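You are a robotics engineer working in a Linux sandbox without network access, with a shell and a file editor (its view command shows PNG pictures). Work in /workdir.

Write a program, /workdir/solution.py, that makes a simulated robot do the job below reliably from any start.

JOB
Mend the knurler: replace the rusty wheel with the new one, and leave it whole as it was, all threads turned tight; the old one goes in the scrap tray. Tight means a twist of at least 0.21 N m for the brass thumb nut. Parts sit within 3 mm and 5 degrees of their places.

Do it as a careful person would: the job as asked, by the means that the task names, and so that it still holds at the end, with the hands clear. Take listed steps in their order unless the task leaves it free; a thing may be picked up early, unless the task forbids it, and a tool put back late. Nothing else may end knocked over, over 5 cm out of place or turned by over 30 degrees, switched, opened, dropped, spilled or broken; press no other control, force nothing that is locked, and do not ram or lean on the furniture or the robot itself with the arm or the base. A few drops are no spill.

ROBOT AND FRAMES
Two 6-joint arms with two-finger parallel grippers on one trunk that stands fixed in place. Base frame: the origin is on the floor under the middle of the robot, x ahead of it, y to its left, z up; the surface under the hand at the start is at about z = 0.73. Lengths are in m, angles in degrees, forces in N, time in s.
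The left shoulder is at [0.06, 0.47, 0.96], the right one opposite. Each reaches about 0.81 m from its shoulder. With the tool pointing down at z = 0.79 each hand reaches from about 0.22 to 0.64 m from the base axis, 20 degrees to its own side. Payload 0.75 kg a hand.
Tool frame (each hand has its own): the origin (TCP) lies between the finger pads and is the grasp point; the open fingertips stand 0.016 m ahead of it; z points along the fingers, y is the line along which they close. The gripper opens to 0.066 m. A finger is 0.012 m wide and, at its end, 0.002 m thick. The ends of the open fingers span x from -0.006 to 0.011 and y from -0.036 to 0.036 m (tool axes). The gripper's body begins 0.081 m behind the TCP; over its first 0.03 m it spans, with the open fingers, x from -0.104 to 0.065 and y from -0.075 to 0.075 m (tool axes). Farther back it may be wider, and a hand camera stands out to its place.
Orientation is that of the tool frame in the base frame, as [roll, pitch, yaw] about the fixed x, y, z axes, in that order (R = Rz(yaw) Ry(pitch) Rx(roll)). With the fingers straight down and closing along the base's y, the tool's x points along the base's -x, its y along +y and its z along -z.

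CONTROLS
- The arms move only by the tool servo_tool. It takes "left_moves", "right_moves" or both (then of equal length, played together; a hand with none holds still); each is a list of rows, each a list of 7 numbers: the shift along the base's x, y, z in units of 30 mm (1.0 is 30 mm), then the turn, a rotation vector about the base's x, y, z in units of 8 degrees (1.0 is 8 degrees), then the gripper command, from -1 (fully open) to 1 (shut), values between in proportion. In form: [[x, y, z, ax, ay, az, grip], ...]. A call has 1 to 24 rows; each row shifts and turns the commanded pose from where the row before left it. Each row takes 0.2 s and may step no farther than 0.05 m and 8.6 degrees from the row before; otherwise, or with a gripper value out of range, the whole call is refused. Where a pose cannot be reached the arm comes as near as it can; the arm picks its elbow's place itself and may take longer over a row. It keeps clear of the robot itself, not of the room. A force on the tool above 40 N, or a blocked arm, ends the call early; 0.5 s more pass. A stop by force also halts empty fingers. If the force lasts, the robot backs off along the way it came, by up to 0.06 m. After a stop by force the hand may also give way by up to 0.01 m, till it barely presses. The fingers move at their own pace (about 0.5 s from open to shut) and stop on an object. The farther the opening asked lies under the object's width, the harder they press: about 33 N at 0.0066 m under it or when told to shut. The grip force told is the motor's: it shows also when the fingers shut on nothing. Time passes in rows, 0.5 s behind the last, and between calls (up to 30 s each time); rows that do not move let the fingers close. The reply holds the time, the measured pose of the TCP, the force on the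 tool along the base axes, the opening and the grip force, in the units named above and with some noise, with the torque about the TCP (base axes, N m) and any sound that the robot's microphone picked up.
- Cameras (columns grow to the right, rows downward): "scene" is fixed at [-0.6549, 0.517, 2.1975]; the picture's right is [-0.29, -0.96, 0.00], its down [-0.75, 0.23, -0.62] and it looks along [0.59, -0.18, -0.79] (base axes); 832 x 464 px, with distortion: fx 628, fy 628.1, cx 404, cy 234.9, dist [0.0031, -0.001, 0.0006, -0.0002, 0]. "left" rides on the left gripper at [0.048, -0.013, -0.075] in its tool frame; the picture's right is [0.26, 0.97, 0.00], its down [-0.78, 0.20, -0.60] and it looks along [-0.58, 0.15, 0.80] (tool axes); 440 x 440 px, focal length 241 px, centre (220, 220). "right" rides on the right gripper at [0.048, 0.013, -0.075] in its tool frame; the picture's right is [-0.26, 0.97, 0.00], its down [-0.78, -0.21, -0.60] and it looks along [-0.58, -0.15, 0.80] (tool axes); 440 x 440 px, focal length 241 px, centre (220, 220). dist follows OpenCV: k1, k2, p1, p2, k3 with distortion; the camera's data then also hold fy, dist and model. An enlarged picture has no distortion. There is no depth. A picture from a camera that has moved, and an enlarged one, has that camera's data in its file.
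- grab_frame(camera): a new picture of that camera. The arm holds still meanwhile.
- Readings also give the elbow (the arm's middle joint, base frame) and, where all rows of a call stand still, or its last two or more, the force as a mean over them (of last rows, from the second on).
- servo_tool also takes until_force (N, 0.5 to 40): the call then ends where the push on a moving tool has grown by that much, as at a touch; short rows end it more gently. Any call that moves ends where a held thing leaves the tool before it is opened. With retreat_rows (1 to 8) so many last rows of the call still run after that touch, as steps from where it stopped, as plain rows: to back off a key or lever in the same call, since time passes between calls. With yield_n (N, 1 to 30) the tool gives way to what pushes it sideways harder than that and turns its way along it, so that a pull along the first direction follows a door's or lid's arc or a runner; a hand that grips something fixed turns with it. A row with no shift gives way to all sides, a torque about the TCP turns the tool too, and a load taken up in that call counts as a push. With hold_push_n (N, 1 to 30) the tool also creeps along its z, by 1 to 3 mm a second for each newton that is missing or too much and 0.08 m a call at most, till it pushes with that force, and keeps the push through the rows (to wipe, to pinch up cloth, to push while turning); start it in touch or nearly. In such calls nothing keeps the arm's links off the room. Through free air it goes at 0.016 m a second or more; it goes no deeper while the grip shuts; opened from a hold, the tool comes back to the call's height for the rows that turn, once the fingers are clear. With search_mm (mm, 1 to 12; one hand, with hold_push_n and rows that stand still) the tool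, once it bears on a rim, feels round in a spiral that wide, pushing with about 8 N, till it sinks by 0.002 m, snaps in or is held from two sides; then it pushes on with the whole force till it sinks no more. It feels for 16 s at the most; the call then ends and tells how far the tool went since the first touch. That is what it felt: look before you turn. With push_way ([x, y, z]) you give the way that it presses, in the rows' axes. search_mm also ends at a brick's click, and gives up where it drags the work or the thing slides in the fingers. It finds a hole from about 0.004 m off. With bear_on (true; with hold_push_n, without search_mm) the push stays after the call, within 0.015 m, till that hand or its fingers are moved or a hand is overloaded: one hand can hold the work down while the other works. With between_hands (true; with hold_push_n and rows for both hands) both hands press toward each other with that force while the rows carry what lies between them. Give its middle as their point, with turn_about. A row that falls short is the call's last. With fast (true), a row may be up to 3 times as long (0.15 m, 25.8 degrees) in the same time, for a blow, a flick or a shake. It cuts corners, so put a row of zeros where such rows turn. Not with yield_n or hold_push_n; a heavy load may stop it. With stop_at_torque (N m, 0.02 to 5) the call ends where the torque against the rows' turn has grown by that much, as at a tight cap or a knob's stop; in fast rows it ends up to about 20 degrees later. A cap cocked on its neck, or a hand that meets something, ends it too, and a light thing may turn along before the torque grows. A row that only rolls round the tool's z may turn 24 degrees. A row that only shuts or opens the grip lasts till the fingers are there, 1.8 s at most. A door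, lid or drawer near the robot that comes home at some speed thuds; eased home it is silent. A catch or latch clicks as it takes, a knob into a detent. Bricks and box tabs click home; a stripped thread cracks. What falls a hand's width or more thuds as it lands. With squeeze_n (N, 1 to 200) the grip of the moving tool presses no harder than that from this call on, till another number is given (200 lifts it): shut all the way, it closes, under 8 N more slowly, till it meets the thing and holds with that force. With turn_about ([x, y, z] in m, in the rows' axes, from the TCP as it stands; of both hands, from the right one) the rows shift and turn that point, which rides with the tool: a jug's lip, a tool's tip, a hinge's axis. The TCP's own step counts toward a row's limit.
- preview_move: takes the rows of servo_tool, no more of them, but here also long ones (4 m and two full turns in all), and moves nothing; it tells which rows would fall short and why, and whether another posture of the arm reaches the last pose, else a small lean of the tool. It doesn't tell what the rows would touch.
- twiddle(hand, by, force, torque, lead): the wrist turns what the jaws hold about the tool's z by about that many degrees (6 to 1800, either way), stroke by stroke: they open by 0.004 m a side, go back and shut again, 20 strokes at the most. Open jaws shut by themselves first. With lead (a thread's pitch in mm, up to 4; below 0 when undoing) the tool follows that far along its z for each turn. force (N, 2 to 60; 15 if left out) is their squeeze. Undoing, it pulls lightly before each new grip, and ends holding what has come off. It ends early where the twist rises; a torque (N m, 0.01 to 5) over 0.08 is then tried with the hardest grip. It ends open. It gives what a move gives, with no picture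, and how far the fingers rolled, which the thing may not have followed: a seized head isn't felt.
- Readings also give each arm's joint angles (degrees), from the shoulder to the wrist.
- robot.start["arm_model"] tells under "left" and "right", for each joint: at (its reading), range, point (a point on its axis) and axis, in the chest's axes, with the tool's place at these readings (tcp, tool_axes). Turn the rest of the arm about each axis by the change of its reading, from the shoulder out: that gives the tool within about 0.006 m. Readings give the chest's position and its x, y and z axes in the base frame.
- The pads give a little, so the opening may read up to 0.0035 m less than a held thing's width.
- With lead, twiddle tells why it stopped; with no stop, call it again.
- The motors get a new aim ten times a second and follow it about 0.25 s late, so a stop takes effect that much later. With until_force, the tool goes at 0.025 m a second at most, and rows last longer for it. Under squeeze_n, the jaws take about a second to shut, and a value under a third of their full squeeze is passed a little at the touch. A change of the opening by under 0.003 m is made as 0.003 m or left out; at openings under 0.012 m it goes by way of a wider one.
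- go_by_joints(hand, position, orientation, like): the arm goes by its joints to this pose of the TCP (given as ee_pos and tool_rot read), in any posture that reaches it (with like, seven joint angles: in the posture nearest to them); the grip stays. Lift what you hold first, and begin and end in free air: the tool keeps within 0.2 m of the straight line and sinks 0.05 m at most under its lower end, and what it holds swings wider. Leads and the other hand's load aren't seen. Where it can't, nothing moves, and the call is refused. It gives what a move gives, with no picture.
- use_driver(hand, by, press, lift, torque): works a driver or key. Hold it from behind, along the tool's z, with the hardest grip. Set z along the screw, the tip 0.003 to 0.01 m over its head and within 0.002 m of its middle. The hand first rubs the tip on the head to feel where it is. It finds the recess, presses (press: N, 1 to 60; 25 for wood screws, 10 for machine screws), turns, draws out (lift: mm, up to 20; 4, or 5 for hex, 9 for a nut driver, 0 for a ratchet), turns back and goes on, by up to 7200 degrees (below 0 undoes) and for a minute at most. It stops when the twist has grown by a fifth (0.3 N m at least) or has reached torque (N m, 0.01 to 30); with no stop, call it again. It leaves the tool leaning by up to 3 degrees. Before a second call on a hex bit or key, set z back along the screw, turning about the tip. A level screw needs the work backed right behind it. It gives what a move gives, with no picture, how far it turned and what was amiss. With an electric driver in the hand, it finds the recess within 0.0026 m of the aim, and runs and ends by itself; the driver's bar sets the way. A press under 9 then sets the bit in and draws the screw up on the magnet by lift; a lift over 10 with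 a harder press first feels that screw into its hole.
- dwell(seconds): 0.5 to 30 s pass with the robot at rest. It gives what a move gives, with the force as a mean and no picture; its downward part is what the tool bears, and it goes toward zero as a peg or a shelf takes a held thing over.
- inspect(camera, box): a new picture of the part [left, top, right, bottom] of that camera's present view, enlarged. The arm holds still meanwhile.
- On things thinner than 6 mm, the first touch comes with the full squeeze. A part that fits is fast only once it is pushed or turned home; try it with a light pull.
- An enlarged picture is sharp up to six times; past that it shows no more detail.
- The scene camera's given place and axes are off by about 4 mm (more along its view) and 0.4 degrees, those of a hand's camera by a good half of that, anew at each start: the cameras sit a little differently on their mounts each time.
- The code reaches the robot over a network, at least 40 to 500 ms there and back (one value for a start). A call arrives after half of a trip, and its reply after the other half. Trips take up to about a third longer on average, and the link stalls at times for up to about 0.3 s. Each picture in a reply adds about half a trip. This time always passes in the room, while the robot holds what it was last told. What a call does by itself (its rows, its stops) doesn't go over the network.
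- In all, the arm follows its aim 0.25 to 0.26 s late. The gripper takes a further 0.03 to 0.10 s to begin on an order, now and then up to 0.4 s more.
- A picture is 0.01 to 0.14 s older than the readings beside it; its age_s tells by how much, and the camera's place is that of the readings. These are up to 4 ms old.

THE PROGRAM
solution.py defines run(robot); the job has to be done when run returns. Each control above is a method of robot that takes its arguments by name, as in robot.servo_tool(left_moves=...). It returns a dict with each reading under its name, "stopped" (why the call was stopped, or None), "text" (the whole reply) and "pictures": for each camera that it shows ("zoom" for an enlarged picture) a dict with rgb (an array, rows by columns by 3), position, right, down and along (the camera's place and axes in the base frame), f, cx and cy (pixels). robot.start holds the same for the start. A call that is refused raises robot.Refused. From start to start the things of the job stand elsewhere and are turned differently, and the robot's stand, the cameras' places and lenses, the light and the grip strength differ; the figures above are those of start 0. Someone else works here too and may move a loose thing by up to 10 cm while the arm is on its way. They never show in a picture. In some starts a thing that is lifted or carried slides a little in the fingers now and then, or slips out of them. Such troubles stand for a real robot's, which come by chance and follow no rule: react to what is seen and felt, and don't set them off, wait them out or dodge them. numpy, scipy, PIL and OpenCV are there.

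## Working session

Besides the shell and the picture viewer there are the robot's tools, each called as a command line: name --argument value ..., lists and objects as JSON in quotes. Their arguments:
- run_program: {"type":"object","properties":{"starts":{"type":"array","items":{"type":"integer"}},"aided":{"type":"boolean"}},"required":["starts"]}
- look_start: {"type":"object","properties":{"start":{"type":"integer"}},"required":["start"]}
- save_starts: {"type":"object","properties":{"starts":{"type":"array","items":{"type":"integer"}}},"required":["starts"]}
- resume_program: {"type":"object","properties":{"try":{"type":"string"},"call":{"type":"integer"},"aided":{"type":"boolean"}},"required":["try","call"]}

Start 0 reads:
clock: 0.0
left_ee_pos: [0.3223, 0.4766, 0.9976]
left_tool_rot: [-179.9, -1.1, -179.9]
left_wrist_force: [0.5, 0.3, -0.1]
left_torque: [0.03, 0.0, 0.01]
left_width: 0.0661
left_grasp_force: 0.0
left_joint angles: [-1.5, -16.2, 0.0, 119.1, 0.1, 78.1, -1.5]
left_elbow: [0.0339, 0.4691, 1.265]
right_ee_pos: [0.2836, 0.0394, 0.9634]
right_tool_rot: [-178.8, -0.5, -179.5]
right_wrist_force: [-0.3, -1.5, -0.7]
right_torque: [0.1, -0.02, 0.03]
right_width: 0.0661
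right_grasp_force: 0.1
right_joint angles: [66.3, 49.0, 0.0, 31.3, 0.0, 101.1, 65.8]
right_elbow: [0.1669, -0.227, 1.1121]
chest position: [-0.0, -0.0001, 0.96]
chest axes: [[1.0, 0.0, 0.0], [0.0, 1.0, 0.0], [0.0, 0.0, 1.0]]
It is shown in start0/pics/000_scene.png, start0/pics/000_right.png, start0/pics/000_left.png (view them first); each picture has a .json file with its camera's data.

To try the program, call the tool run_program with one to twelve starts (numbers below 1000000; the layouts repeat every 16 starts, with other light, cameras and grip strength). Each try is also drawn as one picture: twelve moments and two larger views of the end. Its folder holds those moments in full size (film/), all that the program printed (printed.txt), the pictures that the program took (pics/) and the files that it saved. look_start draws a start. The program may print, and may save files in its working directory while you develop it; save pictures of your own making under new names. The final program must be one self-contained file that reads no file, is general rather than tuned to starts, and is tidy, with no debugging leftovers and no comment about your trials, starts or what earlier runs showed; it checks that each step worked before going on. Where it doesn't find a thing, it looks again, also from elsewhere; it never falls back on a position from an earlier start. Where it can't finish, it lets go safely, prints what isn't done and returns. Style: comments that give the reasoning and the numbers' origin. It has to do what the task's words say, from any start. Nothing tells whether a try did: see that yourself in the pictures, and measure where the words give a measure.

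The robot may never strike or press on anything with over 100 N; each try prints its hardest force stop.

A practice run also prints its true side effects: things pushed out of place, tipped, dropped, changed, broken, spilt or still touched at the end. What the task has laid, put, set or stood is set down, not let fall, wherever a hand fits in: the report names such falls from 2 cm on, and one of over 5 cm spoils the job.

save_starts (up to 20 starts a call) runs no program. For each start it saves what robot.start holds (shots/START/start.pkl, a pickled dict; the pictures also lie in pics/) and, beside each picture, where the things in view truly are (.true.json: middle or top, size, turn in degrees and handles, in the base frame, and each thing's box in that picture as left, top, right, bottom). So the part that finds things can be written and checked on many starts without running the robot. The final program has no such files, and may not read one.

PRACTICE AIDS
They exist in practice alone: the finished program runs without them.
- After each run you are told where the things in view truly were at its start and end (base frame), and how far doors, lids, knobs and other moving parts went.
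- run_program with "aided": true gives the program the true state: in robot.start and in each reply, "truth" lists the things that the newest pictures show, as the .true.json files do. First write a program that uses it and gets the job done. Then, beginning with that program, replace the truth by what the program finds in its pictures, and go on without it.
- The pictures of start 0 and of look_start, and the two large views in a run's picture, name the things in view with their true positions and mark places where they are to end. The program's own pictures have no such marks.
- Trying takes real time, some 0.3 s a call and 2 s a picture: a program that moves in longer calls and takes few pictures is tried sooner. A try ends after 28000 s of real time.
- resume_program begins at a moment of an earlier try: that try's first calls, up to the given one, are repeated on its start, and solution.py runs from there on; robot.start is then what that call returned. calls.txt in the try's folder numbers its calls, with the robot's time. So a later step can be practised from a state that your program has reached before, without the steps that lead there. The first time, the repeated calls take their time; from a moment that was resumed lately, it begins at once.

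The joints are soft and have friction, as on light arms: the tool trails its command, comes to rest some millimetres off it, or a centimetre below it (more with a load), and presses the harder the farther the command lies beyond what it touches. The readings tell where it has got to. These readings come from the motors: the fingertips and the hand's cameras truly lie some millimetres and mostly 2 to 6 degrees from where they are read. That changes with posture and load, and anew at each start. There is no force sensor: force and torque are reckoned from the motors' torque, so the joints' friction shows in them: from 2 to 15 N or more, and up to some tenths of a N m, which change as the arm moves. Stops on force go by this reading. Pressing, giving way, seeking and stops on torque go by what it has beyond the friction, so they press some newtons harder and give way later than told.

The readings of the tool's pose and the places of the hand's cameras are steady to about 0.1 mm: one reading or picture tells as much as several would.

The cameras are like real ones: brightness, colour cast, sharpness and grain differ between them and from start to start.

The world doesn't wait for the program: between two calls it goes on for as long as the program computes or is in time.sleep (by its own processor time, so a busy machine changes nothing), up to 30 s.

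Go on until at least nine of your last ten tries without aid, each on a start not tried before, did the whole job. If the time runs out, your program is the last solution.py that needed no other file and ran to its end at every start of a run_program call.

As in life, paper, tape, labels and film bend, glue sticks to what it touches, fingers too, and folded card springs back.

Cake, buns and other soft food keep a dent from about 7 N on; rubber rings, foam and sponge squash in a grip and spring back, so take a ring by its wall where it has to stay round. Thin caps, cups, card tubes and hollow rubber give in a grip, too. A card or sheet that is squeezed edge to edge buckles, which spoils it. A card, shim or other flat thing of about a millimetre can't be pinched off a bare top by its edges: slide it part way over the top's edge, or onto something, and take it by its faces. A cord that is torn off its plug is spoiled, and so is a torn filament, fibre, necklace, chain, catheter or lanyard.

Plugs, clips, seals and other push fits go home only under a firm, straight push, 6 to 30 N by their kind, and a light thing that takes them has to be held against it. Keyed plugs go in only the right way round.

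```bash
cd /workdir; ls -laR . | head -50; for f in start0/pics/*.json; do echo $f; cat $f; echo; done; nproc; free -g; python3 -V
```

```text
.:
total 16
drwxr-xr-x  4 agent agent 4096 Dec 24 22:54 .
drwxr-xr-x 22 root  root  4096 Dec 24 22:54 ..
drwxr-xr-x  2 agent agent 4096 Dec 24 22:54 pics
drwxr-xr-x  3 agent agent 4096 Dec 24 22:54 start0

./pics:
total 8
drwxr-xr-x 2 agent agent 4096 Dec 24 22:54 .
drwxr-xr-x 4 agent agent 4096 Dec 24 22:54 ..

./start0:
total 12
drwxr-xr-x 3 agent agent 4096 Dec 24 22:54 .
drwxr-xr-x 4 agent agent 4096 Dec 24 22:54 ..
drwxr-xr-x 2 agent agent 4096 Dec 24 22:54 pics

./start0/pics:
total 1132
drwxr-xr-x 2 agent agent   4096 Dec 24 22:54 .
drwxr-xr-x 3 agent agent   4096 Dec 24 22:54 ..
-rw-r--r-- 1 agent agent    197 Jan  1  1970 000_left.json
-rw-r--r-- 1 agent agent 256705 Jan  1  1970 000_left.png
-rw-r--r-- 1 agent agent    198 Jan  1  1970 000_right.json
-rw-r--r-- 1 agent agent 275624 Jan  1  1970 000_right.png
-rw-r--r-- 1 agent agent    276 Jan  1  1970 000_scene.json
-rw-r--r-- 1 agent agent 600599 Jan  1  1970 000_scene.png
start0/pics/000_left.json
{"position": [0.276, 0.4649, 1.0742], "right": [-0.2577, 0.9662, 0.0029], "down": [0.7861, 0.2079, 0.5821], "along": [0.5619, 0.1523, -0.8131], "f": 240.6, "cx": 220.0, "cy": 220.0, "age_s": 0.022}
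start0/pics/000_right.json
{"position": [0.2371, 0.0543, 1.0374], "right": [0.2474, 0.9686, -0.0226], "down": [0.7825, -0.186, 0.5943], "along": [0.5714, -0.1647, -0.804], "f": 240.6, "cx": 220.0, "cy": 220.0, "age_s": 0.049}
start0/pics/000_scene.json
{"position": [-0.6549, 0.517, 2.1975], "right": [-0.2941, -0.9558, 0.0], "down": [-0.7532, 0.2318, -0.6156], "along": [0.5883, -0.181, -0.7881], "f": 628.0, "cx": 404.0, "cy": 234.9, "fy": 628.1, "dist": [0.0031, -0.001, 0.0006, -0.0002, 0], "model": "radial", "age_s": 0.086}
2
               total        used        free      shared  buff/cache   available
Mem:               3           0           3           0           0           3
Swap:              0           0           0
Python 3.13.15
```

View /workdir/start0/pics/000_scene.png

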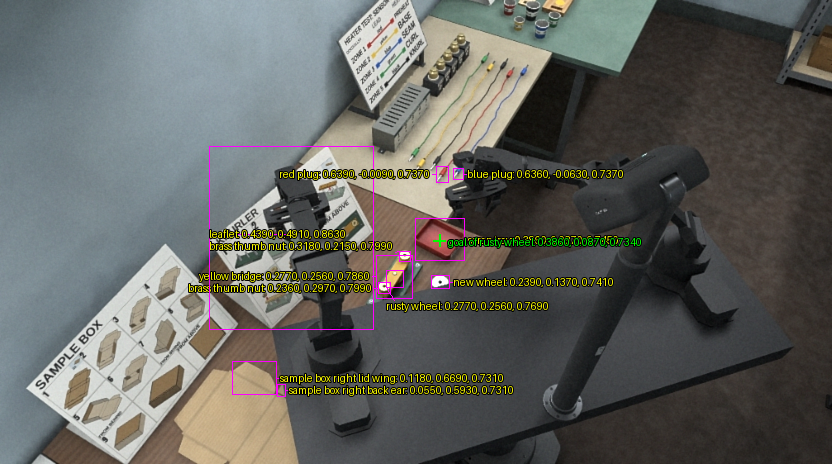

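View /workdir/start0/pics/000_right.png

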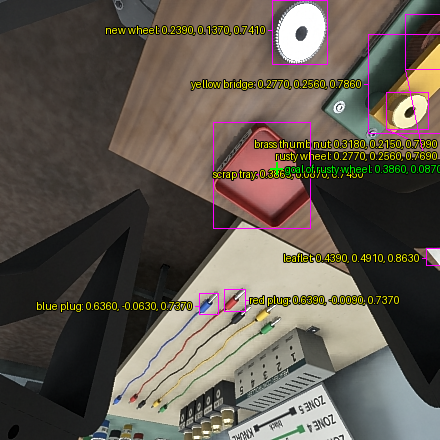

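View /workdir/start0/pics/000_left.png

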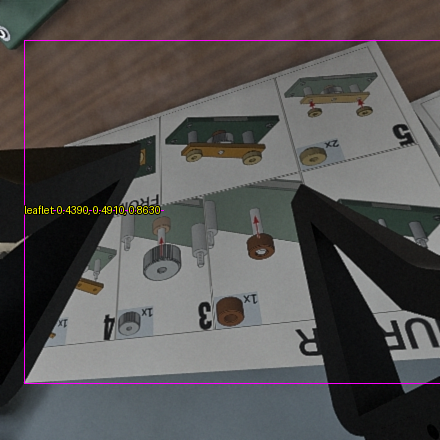

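save_starts --starts '[0,1,2,3,4,5,6,7,8,9,10,11,12,13,14,15]'

```text
shots/0: start.pkl, pics/000_scene.true.json, pics/000_right.true.json, pics/000_left.true.json
shots/1: start.pkl, pics/000_scene.true.json, pics/000_right.true.json, pics/000_left.true.json
shots/2: start.pkl, pics/000_scene.true.json, pics/000_right.true.json, pics/000_left.true.json
shots/3: start.pkl, pics/000_scene.true.json, pics/000_right.true.json, pics/000_left.true.json
shots/4: start.pkl, pics/000_scene.true.json, pics/000_right.true.json, pics/000_left.true.json
shots/5: start.pkl, pics/000_scene.true.json, pics/000_right.true.json, pics/000_left.true.json
shots/6: start.pkl, pics/000_scene.true.json, pics/000_right.true.json, pics/000_left.true.json
shots/7: start.pkl, pics/000_scene.true.json, pics/000_right.true.json, pics/000_left.true.json
shots/8: start.pkl, pics/000_scene.true.json, pics/000_right.true.json, pics/000_left.true.json
shots/9: start.pkl, pics/000_scene.true.json, pics/000_right.true.json, pics/000_left.true.json
shots/10: start.pkl, pics/000_scene.true.json, pics/000_right.true.json, pics/000_left.true.json
shots/11: start.pkl, pics/000_scene.true.json, pics/000_right.true.json, pics/000_left.true.json
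shots/12: start.pkl, pics/000_scene.true.json, pics/000_right.true.json, pics/000_left.true.json
shots/13: start.pkl, pics/000_scene.true.json, pics/000_right.true.json, pics/000_left.true.json
shots/14: start.pkl, pics/000_scene.true.json, pics/000_right.true.json, pics/000_left.true.json
shots/15: start.pkl, pics/000_scene.true.json, pics/000_right.true.json, pics/000_left.true.json
```

```bash
cd /workdir; ls shots/0 shots/0/pics; cat shots/0/pics/*.true.json; python3 -c "
import pickle
d=pickle.load(open('shots/0/start.pkl','rb'))
for k,v in d.items():
    if k=='pictures':
        for c,p in v.items(): print(c,{a:(b if a!='rgb' else b.shape) for a,b in p.items()})
    else: print(k,repr(v))
"; pip list 2>/dev/null
```

```text
shots/0:
pics
start.pkl

shots/0/pics:
000_left.json
000_left.png
000_left.true.json
000_right.json
000_right.png
000_right.true.json
000_scene.json
000_scene.png
000_scene.true.json
{"time_s": 0.0, "things": [{"name": "new wheel", "centre": [0.239, 0.137, 0.741], "size": [0.048, 0.048, 0.022], "yaw": -37.0, "tilt": 0, "foot_top_z": [0.73, 0.752]}, {"name": "yellow bridge", "centre": [0.277, 0.256, 0.786], "size": [0.15, 0.032, 0.01], "yaw": -45.0, "tilt": 0, "foot_top_z": [0.781, 0.791]}, {"name": "brass thumb nut", "centre": [0.236, 0.297, 0.799], "size": [0.03, 0.03, 0.016], "yaw": -45.0, "tilt": 0, "foot_top_z": [0.791, 0.807]}, {"name": "brass thumb nut", "centre": [0.318, 0.215, 0.799], "size": [0.03, 0.03, 0.016], "yaw": -45.0, "tilt": 0, "foot_top_z": [0.791, 0.807]}, {"name": "rusty wheel", "centre": [0.277, 0.256, 0.769], "size": [0.048, 0.048, 0.022], "yaw": -45.0, "tilt": 0, "foot_top_z": [0.758, 0.78]}, {"name": "scrap tray", "top": [0.386, 0.087, 0.734], "size": [0.09, 0.11], "yaw": 129.0}, {"name": "leaflet", "centre": [0.439,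 0.491, 0.863], "size": [0.42, 0.193, 0.265], "yaw": -55.0, "tilt": 0, "foot_top_z": [0.73, 0.995], "box": [24, 40, 440, 383]}, {"name": "scrap tray", "centre": [0.386, 0.087, 0.745], "size": [0.1, 0.12, 0.03], "yaw": -51.0, "tilt": 0, "foot_top_z": [0.73, 0.76]}, {"name": "sample box right lid wing", "centre": [0.118, 0.669, 0.731], "handles": [[0.135, 0.668, 0.731]], "moves": "turns", "axis": [-0.71, -0.71, 0.0], "pivot": [0.103, 0.68, 0.731], "now": 0.0, "shut_open": [90.0, 0.0]}, {"name": "sample box right back ear", "centre": [0.055, 0.593, 0.731], "handles": [[0.066, 0.61, 0.731]], "moves": "turns", "axis": [0.71, -0.71, 0.0], "pivot": [0.037, 0.573, 0.731], "now": 0.0, "shut_open": [90.0, 0.0]}, {"name": "red plug", "centre": [0.639, -0.009, 0.737], "size": [0.015, 0.015, 0.072], "yaw": -135.0, "tilt": 90, "foot_top_z": [0.729, 0.746]}, {"name": "blue plug", "centre": [0.636, -0.063, 0.737], "size": [0.015, 0.015, 0.072], "yaw": -135.0, "tilt": 90, "foot_top_z": [0.729, 0.746]}]}{"time_s": 0.0, "things": [{"name": "new wheel", "centre": [0.239, 0.137, 0.741], "size": [0.048, 0.048, 0.022], "yaw": -37.0, "tilt": 0, "foot_top_z": [0.73, 0.752], "box": [272, 0, 327, 64]}, {"name": "yellow bridge", "centre": [0.277, 0.256, 0.786], "size": [0.15, 0.032, 0.01], "yaw": -45.0, "tilt": 0, "foot_top_z": [0.781, 0.791], "box": [368, 34, 440, 133]}, {"name": "brass thumb nut", "centre": [0.236, 0.297, 0.799], "size": [0.03, 0.03, 0.016], "yaw": -45.0, "tilt": 0, "foot_top_z": [0.791, 0.807]}, {"name": "brass thumb nut", "centre": [0.318, 0.215, 0.799], "size": [0.03, 0.03, 0.016], "yaw": -45.0, "tilt": 0, "foot_top_z": [0.791, 0.807], "box": [386, 92, 428, 129]}, {"name": "rusty wheel", "centre": [0.277, 0.256, 0.769], "size": [0.048, 0.048, 0.022], "yaw": -45.0, "tilt": 0, "foot_top_z":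 [0.758, 0.78], "box": [405, 14, 440, 69]}, {"name": "scrap tray", "top": [0.386, 0.087, 0.734], "size": [0.09, 0.11], "yaw": 129.0}, {"name": "leaflet", "centre": [0.439, 0.491, 0.863], "size": [0.42, 0.193, 0.265], "yaw": -55.0, "tilt": 0, "foot_top_z": [0.73, 0.995], "box": [426, 248, 440, 265]}, {"name": "scrap tray", "centre": [0.386, 0.087, 0.745], "size": [0.1, 0.12, 0.03], "yaw": -51.0, "tilt": 0, "foot_top_z": [0.73, 0.76], "box": [213, 122, 310, 228]}, {"name": "sample box right lid wing", "centre": [0.118, 0.669, 0.731], "handles": [[0.135, 0.668, 0.731]], "moves": "turns", "axis": [-0.71, -0.71, 0.0], "pivot": [0.103, 0.68, 0.731], "now": 0.0, "shut_open": [90.0, 0.0]}, {"name": "sample box right back ear", "centre": [0.055, 0.593, 0.731], "handles": [[0.066, 0.61, 0.731]], "moves": "turns", "axis": [0.71, -0.71, 0.0], "pivot": [0.037, 0.573, 0.731], "now": 0.0, "shut_open": [90.0, 0.0]}, {"name": "red plug", "centre": [0.639, -0.009, 0.737], "size": [0.015, 0.015, 0.072], "yaw": -135.0, "tilt": 90, "foot_top_z": [0.729, 0.746], "box": [224, 289, 245, 311]}, {"name": "blue plug", "centre": [0.636, -0.063, 0.737], "size": [0.015, 0.015, 0.072], "yaw": -135.0, "tilt": 90, "foot_top_z": [0.729, 0.746], "box": [199, 293, 218, 314]}]}{"time_s": 0.0, "things": [{"name": "new wheel", "centre": [0.239, 0.137, 0.741], "size": [0.048, 0.048, 0.022], "yaw": -37.0, "tilt": 0, "foot_top_z": [0.73, 0.752], "box": [431, 275, 449, 288]}, {"name": "yellow bridge", "centre": [0.277, 0.256, 0.786], "size": [0.15, 0.032, 0.01], "yaw": -45.0, "tilt": 0, "foot_top_z": [0.781, 0.791], "box": [376, 255, 412, 298]}, {"name": "brass thumb nut", "centre": [0.236, 0.297, 0.799], "size": [0.03, 0.03, 0.016], "yaw": -45.0, "tilt": 0, "foot_top_z": [0.791, 0.807], "box": [378, 282, 390, 293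]}, {"name": "brass thumb nut", "centre": [0.318, 0.215, 0.799], "size": [0.03, 0.03, 0.016], "yaw": -45.0, "tilt": 0, "foot_top_z": [0.791, 0.807], "box": [399, 251, 410, 261]}, {"name": "rusty wheel", "centre": [0.277, 0.256, 0.769], "size": [0.048, 0.048, 0.022], "yaw": -45.0, "tilt": 0, "foot_top_z": [0.758, 0.78], "box": [386, 270, 403, 287]}, {"name": "scrap tray", "top": [0.386, 0.087, 0.734], "size": [0.09, 0.11], "yaw": 129.0}, {"name": "leaflet", "centre": [0.439, 0.491, 0.863], "size": [0.42, 0.193, 0.265], "yaw": -55.0, "tilt": 0, "foot_top_z": [0.73, 0.995], "box": [209, 146, 373, 329]}, {"name": "scrap tray", "centre": [0.386, 0.087, 0.745], "size": [0.1, 0.12, 0.03], "yaw": -51.0, "tilt": 0, "foot_top_z": [0.73, 0.76], "box": [415, 218, 464, 260]}, {"name": "sample box right lid wing", "centre": [0.118, 0.669, 0.731], "handles": [[0.135, 0.668, 0.731]], "moves": "turns", "axis": [-0.71, -0.71, 0.0], "pivot": [0.103, 0.68, 0.731], "now": 0.0, "shut_open": [90.0, 0.0], "box": [232, 361, 276, 394]}, {"name": "sample box right back ear", "centre": [0.055, 0.593, 0.731], "handles": [[0.066, 0.61, 0.731]], "moves": "turns", "axis": [0.71, -0.71, 0.0], "pivot": [0.037, 0.573, 0.731], "now": 0.0, "shut_open": [90.0, 0.0], "box": [277, 384, 285, 396]}, {"name": "red plug", "centre": [0.639, -0.009, 0.737], "size": [0.015, 0.015, 0.072], "yaw": -135.0, "tilt": 90, "foot_top_z": [0.729, 0.746], "box": [436, 166, 448, 182]}, {"name": "blue plug", "centre": [0.636, -0.063, 0.737], "size": [0.015, 0.015, 0.072], "yaw": -135.0, "tilt": 90, "foot_top_z": [0.729, 0.746], "box": [453, 168, 463, 179]}]}stopped None
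text 'clock: 0.0\nleft_ee_pos: [0.3223, 0.4766, 0.9976]\nleft_tool_rot: [-179.9, -1.1, -179.9]\nleft_wrist_force: [0.5, 0.3, -0.1]\nleft_torque: [0.03, 0.0, 0.01]\nleft_width: 0.0661\nleft_grasp_force: 0.0\nleft_joint angles: [-1.5, -16.2, 0.0, 119.1, 0.1, 78.1, -1.5]\nleft_elbow: [0.0339, 0.4691, 1.265]\nright_ee_pos: [0.2836, 0.0394, 0.9634]\nright_tool_rot: [-178.8, -0.5, -179.5]\nright_wrist_force: [-0.3, -1.5, -0.7]\nright_torque: [0.1, -0.02, 0.03]\nright_width: 0.0661\nright_grasp_force: 0.1\nright_joint angles: [66.3, 49.0, 0.0, 31.3, 0.0, 101.1, 65.8]\nright_elbow: [0.1669, -0.227, 1.1121]\nchest position: [-0.0, -0.0001, 0.96]\nchest axes: [[1.0, 0.0, 0.0], [0.0, 1.0, 0.0], [0.0, 0.0, 1.0]]'
clock 0.0
left_ee_pos [0.3223, 0.4766, 0.9976]
left_tool_rot [-179.9, -1.1, -179.9]
left_wrist_force [0.5, 0.3, -0.1]
left_torque [0.03, 0.0, 0.01]
left_width 0.0661
left_grasp_force 0.0
left_joint angles [-1.5, -16.2, 0.0, 119.1, 0.1, 78.1, -1.5]
left_elbow [0.0339, 0.4691, 1.265]
right_ee_pos [0.2836, 0.0394, 0.9634]
right_tool_rot [-178.8, -0.5, -179.5]
right_wrist_force [-0.3, -1.5, -0.7]
right_torque [0.1, -0.02, 0.03]
right_width 0.0661
right_grasp_force 0.1
right_joint angles [66.3, 49.0, 0.0, 31.3, 0.0, 101.1, 65.8]
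right_elbow [0.1669, -0.227, 1.1121]
chest position [-0.0, -0.0001, 0.96]
chest axes [[1.0, 0.0, 0.0], [0.0, 1.0, 0.0], [0.0, 0.0, 1.0]]
scene {'position': array([-0.6549,  0.517 ,  2.1975]), 'right': array([-0.2941, -0.9558,  0.    ]), 'down': array([-0.7532,  0.2318, -0.6156]), 'along': array([ 0.5883, -0.181 , -0.7881]), 'f': 628.0, 'cx': 404.0, 'cy': 234.9, 'fy': 628.1, 'dist': array([ 0.0031, -0.001 ,  0.0006, -0.0002,  0.    ]), 'model': 'radial', 'age_s': 0.086, 'rgb': (464, 832, 3)}
right {'position': array([0.2371, 0.0543, 1.0374]), 'right': array([ 0.2474,  0.9686, -0.0226]), 'down': array([ 0.7825, -0.186 ,  0.5943]), 'along': array([ 0.5714, -0.1647, -0.804 ]), 'f': 240.6, 'cx': 220.0, 'cy': 220.0, 'age_s': 0.049, 'rgb': (440, 440, 3)}
left {'position': array([0.276 , 0.4649, 1.0742]), 'right': array([-0.2577,  0.9662,  0.0029]), 'down': array([0.7861, 0.2079, 0.5821]), 'along': array([ 0.5619,  0.1523, -0.8131]), 'f': 240.6, 'cx': 220.0, 'cy': 220.0, 'age_s': 0.022, 'rgb': (440, 440, 3)}
arm_model {'left': {'at': [-1.51, -16.16, 0.0, 119.13, 0.06, 78.13, -1.49], 'range': [[-175.0, 175.0], [-104.0, 70.0], [0.0, 0.0], [2.0, 178.0], [-175.0, 175.0], [-105.0, 126.0], [-175.0, 175.0]], 'point': [[0.06, 0.47, -0.0481], [0.06, 0.47, 0.0], [0.06, 0.47, 0.0], [0.0337, 0.4693, 0.3047], [0.2286, 0.4744, 0.2598], [0.326, 0.477, 0.2374], [0.324, 0.4769, 0.1326]], 'axis': [[0.0, 0.0, -1.0], [-0.0264, 0.9997, 0.0], [0.0, 0.0, 0.0], [-0.0264, 0.9997, 0.0], [-0.9741, -0.0257, 0.2245], [-0.0266, 0.9996, -0.001], [0.0192, 0.0015, 0.9998]], 'slides': [False, False, False, False, False, False, False], 'tcp': [0.3222, 0.4767, 0.0377], 'tool_axes': [[-0.9998, -0.0013, 0.0184], [-0.0013, 1.0, -0.0015], [-0.0184, -0.0015, -0.9998]]}, 'right': {'at': [66.32, 48.95, 0.0, 31.26, 0.02,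 101.12, 65.78], 'range': [[-175.0, 175.0], [-104.0, 70.0], [0.0, 0.0], [2.0, 178.0], [-175.0, 175.0], [-105.0, 126.0], [-175.0, 175.0]], 'point': [[0.06, -0.47, -0.048], [0.06, -0.47, 0.0], [0.06, -0.47, 0.0], [0.1666, -0.227, 0.1521], [0.2458, -0.0465, 0.1861], [0.2853, 0.0437, 0.2031], [0.2843, 0.0415, 0.0984]], 'axis': [[0.0, 0.0, 1.0], [-0.9158, 0.4017, 0.0], [0.0, 0.0, 0.0], [-0.9158, 0.4017, 0.0], [0.3958, 0.9024, 0.1701], [-0.9158, 0.4016, 0.0004], [-0.0096, -0.0211, -0.9997]], 'slides': [False, False, False, False, False, False, False], 'tcp': [0.2835, 0.0395, 0.0034], 'tool_axes': [[-0.9999, -0.0085, 0.009], [-0.0087, 0.9997, -0.021], [-0.0088, -0.0211, -0.9997]]}}
```

```bash
cd /workdir; cat > summ.py <<'E'
import json,pickle,numpy as np
from PIL import Image
for s in range(16):
    t=json.load(open(f'shots/{s}/pics/000_scene.true.json'))
    d=pickle.load(open(f'shots/{s}/start.pkl','rb'))
    print('---',s, d['left_ee_pos'],d['right_ee_pos'],d['scene']['position'], d['chest position'])
    for th in t['things']:
        if any(k in th['name'] for k in ['sample','plug']): continue
        print('   ',th['name'],th.get('centre',th.get('top')),th.get('size'),th.get('yaw'), 'box' in th)
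ims=[pickle.load(open(f'shots/{s}/start.pkl','rb'))['scene']['rgb'] for s in range(16)]
for k in range(4):
    a=np.vstack([np.hstack(ims[4*k:4*k+2]),np.hstack(ims[4*k+2:4*k+4])])
    Image.fromarray(a).save(f'pics/scenes{k}.png')
E
python3 summ.py
```

```text
Traceback (most recent call last):
  File "/workdir/summ.py", line 6, in <module>
    print('---',s, d['left_ee_pos'],d['right_ee_pos'],d['scene']['position'], d['chest position'])
                                                      ~^^^^^^^^^
KeyError: 'scene'
```

```bash
cd /workdir; sed -i "s/d\['scene'\]/d['pictures']['scene']/; s/'rb'))\['scene'\]/'rb'))['pictures']['scene']/" summ.py; python3 summ.py
```

```text
--- 0 [0.3223, 0.4766, 0.9976] [0.2836, 0.0394, 0.9634] [-0.6549  0.517   2.1975] [-0.0, -0.0001, 0.96]
    new wheel [0.239, 0.137, 0.741] [0.048, 0.048, 0.022] -37.0 True
    yellow bridge [0.277, 0.256, 0.786] [0.15, 0.032, 0.01] -45.0 True
    brass thumb nut [0.236, 0.297, 0.799] [0.03, 0.03, 0.016] -45.0 True
    brass thumb nut [0.318, 0.215, 0.799] [0.03, 0.03, 0.016] -45.0 True
    rusty wheel [0.277, 0.256, 0.769] [0.048, 0.048, 0.022] -45.0 True
    scrap tray [0.386, 0.087, 0.734] [0.09, 0.11] 129.0 False
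    leaflet [0.439, 0.491, 0.863] [0.42, 0.193, 0.265] -55.0 True
    scrap tray [0.386, 0.087, 0.745] [0.1, 0.12, 0.03] -51.0 True
--- 1 [0.4318, 0.2399, 0.9881] [0.3217, -0.1458, 1.0498] [ 0.095  -0.089   1.6659] [-0.0001, 0.0001, 0.9601]
    new wheel [0.286, 0.094, 0.741] [0.048, 0.048, 0.022] -63.0 True
    yellow bridge [0.377, 0.035, 0.786] [0.15, 0.032, 0.01] -90.0 True
    brass thumb nut [0.377, 0.093, 0.799] [0.03, 0.03, 0.016] -90.0 True
    brass thumb nut [0.377, -0.023, 0.799] [0.03, 0.03, 0.016] -90.0 True
    rusty wheel [0.377, 0.035, 0.769] [0.048, 0.048, 0.022] -90.0 True
    scrap tray [0.359, -0.128, 0.734] [0.09, 0.11] 77.0 False
    black lids [0.387, 0.34, 0.738] [0.054, 0.054, 0.017] -90.0 True
    scrap tray [0.359, -0.128, 0.745] [0.1, 0.12, 0.03] -103.0 True
    stirrers [0.262, 0.34, 0.738] [0.09, 0.023, 0.017] -6.0 True
    leaflet [0.672, 0.069, 0.863] [0.42, 0.193, 0.265] -71.0 True
--- 2 [0.4222, 0.2635, 0.9993] [0.3273, -0.1317, 0.9907] [ 0.2234 -0.0244  1.6869] [0.0, -0.0002, 0.9601]
    new wheel [0.418, 0.199, 0.741] [0.048, 0.048, 0.022] 180.0 True
    yellow bridge [0.427, 0.035, 0.786] [0.15, 0.032, 0.01] -90.0 True
    brass thumb nut [0.427, 0.093, 0.799] [0.03, 0.03, 0.016] -90.0 True
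    brass thumb nut [0.427, -0.023, 0.799] [0.03, 0.03, 0.016] -90.0 True
    rusty wheel [0.427, 0.035, 0.769] [0.048, 0.048, 0.022] -90.0 True
    scrap tray [0.348, -0.128, 0.734] [0.09, 0.11] -168.0 False
    scrap tray [0.348, -0.128, 0.745] [0.1, 0.12, 0.03] 12.0 True
    black lids [0.437, 0.34, 0.738] [0.054, 0.054, 0.017] -90.0 True
    stirrers [0.312, 0.34, 0.738] [0.09, 0.023, 0.017] -6.0 True
--- 3 [0.3445, 0.0755, 1.0225] [0.4308, -0.2571, 1.0112] [ 0.0928 -0.1641  1.649 ] [0.0, -0.0001, 0.9601]
    new wheel [0.357, 0.152, 0.741] [0.048, 0.048, 0.022] -170.0 True
    yellow bridge [0.377, -0.065, 0.786] [0.15, 0.032, 0.01] -90.0 True
    brass thumb nut [0.377, -0.007, 0.799] [0.03, 0.03, 0.016] -90.0 True
    brass thumb nut [0.377, -0.123, 0.799] [0.03, 0.03, 0.016] -90.0 True
    rusty wheel [0.377, -0.065, 0.769] [0.048, 0.048, 0.022] -90.0 True
    scrap tray [0.378, -0.241, 0.734] [0.09, 0.11] 76.0 False
    scrap tray [0.378, -0.241, 0.745] [0.1, 0.12, 0.03] -104.0 True
    black lids [0.387, 0.24, 0.738] [0.054, 0.054, 0.017] -90.0 True
    leaflet [0.628, -0.066, 0.863] [0.42, 0.193, 0.265] -87.0 True
    stirrers [0.262, 0.24, 0.738] [0.09, 0.023, 0.017] -6.0 True
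--- 4 [0.3375, 0.1027, 0.9878] [0.3155, -0.1601, 1.0438] [ 0.0182 -0.0645  2.0014] [0.0001, -0.0, 0.96]
    new wheel [0.367, 0.175, 0.741] [0.048, 0.048, 0.022] -91.0 True
    yellow bridge [0.377, -0.015, 0.786] [0.15, 0.032, 0.01] -90.0 True
    brass thumb nut [0.377, 0.043, 0.799] [0.03, 0.03, 0.016] -90.0 True
    brass thumb nut [0.377, -0.073, 0.799] [0.03, 0.03, 0.016] -90.0 True
    rusty wheel [0.377, -0.015, 0.769] [0.048, 0.048, 0.022] -90.0 True
    scrap tray [0.338, -0.191, 0.734] [0.09, 0.11] 60.0 False
    black lids [0.387, 0.29, 0.738] [0.054, 0.054, 0.017] -90.0 True
    scrap tray [0.338, -0.191, 0.745] [0.1, 0.12, 0.03] -120.0 True
    stirrers [0.262, 0.29, 0.738] [0.09, 0.023, 0.017] -6.0 True
    leaflet [0.625, 0.0, 0.863] [0.42, 0.193, 0.265] -94.0 True
--- 5 [0.4238, 0.31, 1.018] [0.3354, -0.1077, 1.0118] [0.1533 0.1081 1.687 ] [0.0, 0.0001, 0.96]
    new wheel [0.383, 0.004, 0.741] [0.048, 0.048, 0.022] -108.0 True
    yellow bridge [0.419, 0.115, 0.786] [0.15, 0.032, 0.01] -45.0 True
    brass thumb nut [0.378, 0.156, 0.799] [0.03, 0.03, 0.016] -45.0 True
    brass thumb nut [0.46, 0.074, 0.799] [0.03, 0.03, 0.016] -45.0 True
    rusty wheel [0.419, 0.115, 0.769] [0.048, 0.048, 0.022] -45.0 True
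    scrap tray [0.546, -0.032, 0.734] [0.09, 0.11] 126.0 False
    leaflet [0.628, 0.3, 0.863] [0.42, 0.193, 0.265] -49.0 True
    scrap tray [0.546, -0.032, 0.745] [0.1, 0.12, 0.03] -54.0 True
    black lids [0.21, 0.337, 0.738] [0.054, 0.054, 0.017] -45.0 True
--- 6 [0.3217, 0.1471, 0.9981] [0.3852, -0.1598, 0.9656] [ 0.1633 -0.1068  1.6476] [0.0001, 0.0, 0.9599]
    new wheel [0.376, 0.114, 0.741] [0.048, 0.048, 0.022] -60.0 True
    yellow bridge [0.377, -0.015, 0.786] [0.15, 0.032, 0.01] -90.0 True
    brass thumb nut [0.377, 0.043, 0.799] [0.03, 0.03, 0.016] -90.0 True
    brass thumb nut [0.377, -0.073, 0.799] [0.03, 0.03, 0.016] -90.0 True
    rusty wheel [0.377, -0.015, 0.769] [0.048, 0.048, 0.022] -90.0 True
    scrap tray [0.388, -0.178, 0.734] [0.09, 0.11] 106.0 False
    scrap tray [0.388, -0.178, 0.745] [0.1, 0.12, 0.03] -74.0 True
    stirrers [0.262, 0.29, 0.738] [0.09, 0.023, 0.017] -6.0 True
    black lids [0.387, 0.29, 0.738] [0.054, 0.054, 0.017] -90.0 True
    leaflet [0.668, -0.019, 0.863] [0.42, 0.193, 0.265] -87.0 True
--- 7 [0.3466, 0.0702, 1.0292] [0.338, -0.2467, 1.0868] [-0.1087 -0.0168  1.994 ] [-0.0001, -0.0, 0.9601]
    new wheel [0.324, -0.062, 0.741] [0.048, 0.048, 0.022] 52.0 True
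    yellow bridge [0.477, -0.115, 0.786] [0.15, 0.032, 0.01] -90.0 True
    brass thumb nut [0.477, -0.057, 0.799] [0.03, 0.03, 0.016] -90.0 True
    brass thumb nut [0.477, -0.173, 0.799] [0.03, 0.03, 0.016] -90.0 True
    rusty wheel [0.477, -0.115, 0.769] [0.048, 0.048, 0.022] -90.0 True
    scrap tray [0.482, -0.285, 0.734] [0.09, 0.11] 91.0 False
    stirrers [0.362, 0.19, 0.738] [0.09, 0.023, 0.017] -6.0 True
    black lids [0.487, 0.19, 0.738] [0.054, 0.054, 0.017] -90.0 True
    scrap tray [0.482, -0.285, 0.745] [0.1, 0.12, 0.03] -89.0 True
    leaflet [0.706, -0.047, 0.863] [0.42, 0.193, 0.265] -90.0 True
--- 8 [0.2994, 0.1885, 1.0781] [0.3445, -0.069, 0.9645] [0.0906 0.1022 1.716 ] [0.0001, -0.0001, 0.96]
    new wheel [0.267, 0.181, 0.741] [0.048, 0.048, 0.022] -37.0 True
    yellow bridge [0.377, 0.085, 0.786] [0.15, 0.032, 0.01] -90.0 True
    brass thumb nut [0.377, 0.143, 0.799] [0.03, 0.03, 0.016] -90.0 True
    brass thumb nut [0.377, 0.027, 0.799] [0.03, 0.03, 0.016] -90.0 True
    rusty wheel [0.377, 0.085, 0.769] [0.048, 0.048, 0.022] -90.0 True
    scrap tray [0.32, -0.097, 0.734] [0.09, 0.11] 71.0 False
    scrap tray [0.32, -0.097, 0.745] [0.1, 0.12, 0.03] -109.0 True
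    leaflet [0.618, 0.122, 0.863] [0.42, 0.193, 0.265] -100.0 True
    stirrers [0.262, 0.39, 0.738] [0.09, 0.023, 0.017] -6.0 True
    black lids [0.387, 0.39, 0.738] [0.054, 0.054, 0.017] -90.0 True
--- 9 [0.3239, 0.1416, 1.0209] [0.2699, -0.1044, 1.067] [ 0.1382 -0.6761  1.368 ] [0.0, -0.0001, 0.9601]
    new wheel [0.312, 0.103, 0.741] [0.048, 0.048, 0.022] -13.0 True
    yellow bridge [0.377, -0.015, 0.786] [0.15, 0.032, 0.01] -90.0 True
    brass thumb nut [0.377, 0.043, 0.799] [0.03, 0.03, 0.016] -90.0 True
    brass thumb nut [0.377, -0.073, 0.799] [0.03, 0.03, 0.016] -90.0 True
    rusty wheel [0.377, -0.015, 0.769] [0.048, 0.048, 0.022] -90.0 True
    scrap tray [0.401, -0.185, 0.734] [0.09, 0.11] 65.0 False
    black lids [0.387, 0.29, 0.738] [0.054, 0.054, 0.017] -90.0 True
    stirrers [0.262, 0.29, 0.738] [0.09, 0.023, 0.017] -6.0 True
    scrap tray [0.401, -0.185, 0.745] [0.1, 0.12, 0.03] -115.0 True
    leaflet [0.624, 0.013, 0.863] [0.42, 0.193, 0.265] -90.0 True
--- 10 [0.3157, 0.1594, 1.0453] [0.3366, -0.1042, 1.0358] [0.2337 0.0408 1.7098] [-0.0001, -0.0001, 0.9599]
    new wheel [0.361, 0.036, 0.741] [0.048, 0.048, 0.022] 169.0 True
    yellow bridge [0.477, 0.085, 0.786] [0.15, 0.032, 0.01] -90.0 True
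    brass thumb nut [0.477, 0.143, 0.799] [0.03, 0.03, 0.016] -90.0 True
    brass thumb nut [0.477, 0.027, 0.799] [0.03, 0.03, 0.016] -90.0 True
    rusty wheel [0.477, 0.085, 0.769] [0.048, 0.048, 0.022] -90.0 True
    scrap tray [0.515, -0.063, 0.734] [0.09, 0.11] 107.0 False
    scrap tray [0.515, -0.063, 0.745] [0.1, 0.12, 0.03] -73.0 True
    stirrers [0.362, 0.39, 0.738] [0.09, 0.023, 0.017] -6.0 True
    black lids [0.487, 0.39, 0.738] [0.054, 0.054, 0.017] -90.0 True
--- 11 [0.3272, 0.1344, 1.0529] [0.3728, -0.1877, 0.9979] [ 0.0693 -0.0123  1.6453] [-0.0002, 0.0001, 0.9602]
    new wheel [0.339, 0.124, 0.741] [0.048, 0.048, 0.022] -129.0 True
    yellow bridge [0.377, -0.015, 0.786] [0.15, 0.032, 0.01] -90.0 True
    brass thumb nut [0.377, 0.043, 0.799] [0.03, 0.03, 0.016] -90.0 True
    brass thumb nut [0.377, -0.073, 0.799] [0.03, 0.03, 0.016] -90.0 True
    rusty wheel [0.377, -0.015, 0.769] [0.048, 0.048, 0.022] -90.0 True
    scrap tray [0.463, -0.171, 0.734] [0.09, 0.11] 70.0 False
    scrap tray [0.463, -0.171, 0.745] [0.1, 0.12, 0.03] -110.0 True
    stirrers [0.262, 0.29, 0.738] [0.09, 0.023, 0.017] -6.0 True
    black lids [0.387, 0.29, 0.738] [0.054, 0.054, 0.017] -90.0 True
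    leaflet [0.684, -0.051, 0.863] [0.42, 0.193, 0.265] -93.0 True
--- 12 [0.262, 0.1237, 1.0697] [0.267, -0.1094, 1.0639] [-0.1258 -0.0297  1.9486] [0.0, -0.0, 0.9599]
    new wheel [0.414, 0.146, 0.741] [0.048, 0.048, 0.022] 58.0 True
    yellow bridge [0.377, -0.015, 0.786] [0.15, 0.032, 0.01] -90.0 True
    brass thumb nut [0.377, 0.043, 0.799] [0.03, 0.03, 0.016] -90.0 True
    brass thumb nut [0.377, -0.073, 0.799] [0.03, 0.03, 0.016] -90.0 True
    rusty wheel [0.377, -0.015, 0.769] [0.048, 0.048, 0.022] -90.0 True
    scrap tray [0.337, -0.203, 0.734] [0.09, 0.11] 74.0 False
    scrap tray [0.337, -0.203, 0.745] [0.1, 0.12, 0.03] -106.0 True
    stirrers [0.262, 0.29, 0.738] [0.09, 0.023, 0.017] -6.0 True
    black lids [0.387, 0.29, 0.738] [0.054, 0.054, 0.017] -90.0 True
--- 13 [0.3322, 0.1203, 1.0471] [0.4546, -0.3378, 0.9962] [ 0.2343 -0.1059  1.6608] [-0.0, 0.0001, 0.96]
    new wheel [0.453, 0.098, 0.741] [0.048, 0.048, 0.022] -112.0 True
    yellow bridge [0.427, -0.065, 0.786] [0.15, 0.032, 0.01] -90.0 True
    brass thumb nut [0.427, -0.007, 0.799] [0.03, 0.03, 0.016] -90.0 True
    brass thumb nut [0.427, -0.123, 0.799] [0.03, 0.03, 0.016] -90.0 True
    rusty wheel [0.427, -0.065, 0.769] [0.048, 0.048, 0.022] -90.0 True
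    scrap tray [0.434, -0.211, 0.734] [0.09, 0.11] -88.0 False
    scrap tray [0.434, -0.211, 0.745] [0.1, 0.12, 0.03] 92.0 True
    stirrers [0.312, 0.24, 0.738] [0.09, 0.023, 0.017] -6.0 True
    black lids [0.437, 0.24, 0.738] [0.054, 0.054, 0.017] -90.0 True
--- 14 [0.3647, 0.2041, 0.9906] [0.3228, -0.1444, 1.0628] [0.1594 0.084  1.6287] [-0.0001, -0.0001, 0.9599]
    new wheel [0.5, 0.023, 0.741] [0.048, 0.048, 0.022] -63.0 True
    yellow bridge [0.427, 0.035, 0.786] [0.15, 0.032, 0.01] -90.0 True
    brass thumb nut [0.427, 0.093, 0.799] [0.03, 0.03, 0.016] -90.0 True
    brass thumb nut [0.427, -0.023, 0.799] [0.03, 0.03, 0.016] -90.0 True
    rusty wheel [0.427, 0.035, 0.769] [0.048, 0.048, 0.022] -90.0 True
    scrap tray [0.43, -0.135, 0.734] [0.09, 0.11] 81.0 False
    stirrers [0.312, 0.34, 0.738] [0.09, 0.023, 0.017] -6.0 True
    black lids [0.437, 0.34, 0.738] [0.054, 0.054, 0.017] -90.0 True
    scrap tray [0.43, -0.135, 0.745] [0.1, 0.12, 0.03] -99.0 True
    leaflet [0.657, 0.021, 0.863] [0.42, 0.193, 0.265] -94.0 True
--- 15 [0.3538, 0.2238, 1.0756] [0.3195, -0.1494, 1.0184] [ 0.0852 -0.065   1.6719] [-0.0, -0.0001, 0.9601]
    new wheel [0.345, 0.153, 0.741] [0.048, 0.048, 0.022] 38.0 True
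    yellow bridge [0.427, 0.035, 0.786] [0.15, 0.032, 0.01] -90.0 True
    brass thumb nut [0.427, 0.093, 0.799] [0.03, 0.03, 0.016] -90.0 True
    brass thumb nut [0.427, -0.023, 0.799] [0.03, 0.03, 0.016] -90.0 True
    rusty wheel [0.427, 0.035, 0.769] [0.048, 0.048, 0.022] -90.0 True
    scrap tray [0.389, -0.131, 0.734] [0.09, 0.11] 99.0 False
    scrap tray [0.389, -0.131, 0.745] [0.1, 0.12, 0.03] -81.0 True
    leaflet [0.582, 0.144, 0.863] [0.42, 0.193, 0.265] -90.0 True
    stirrers [0.312, 0.34, 0.738] [0.09, 0.023, 0.017] -6.0 True
    black lids [0.437, 0.34, 0.738] [0.054, 0.054, 0.017] -90.0 True
```

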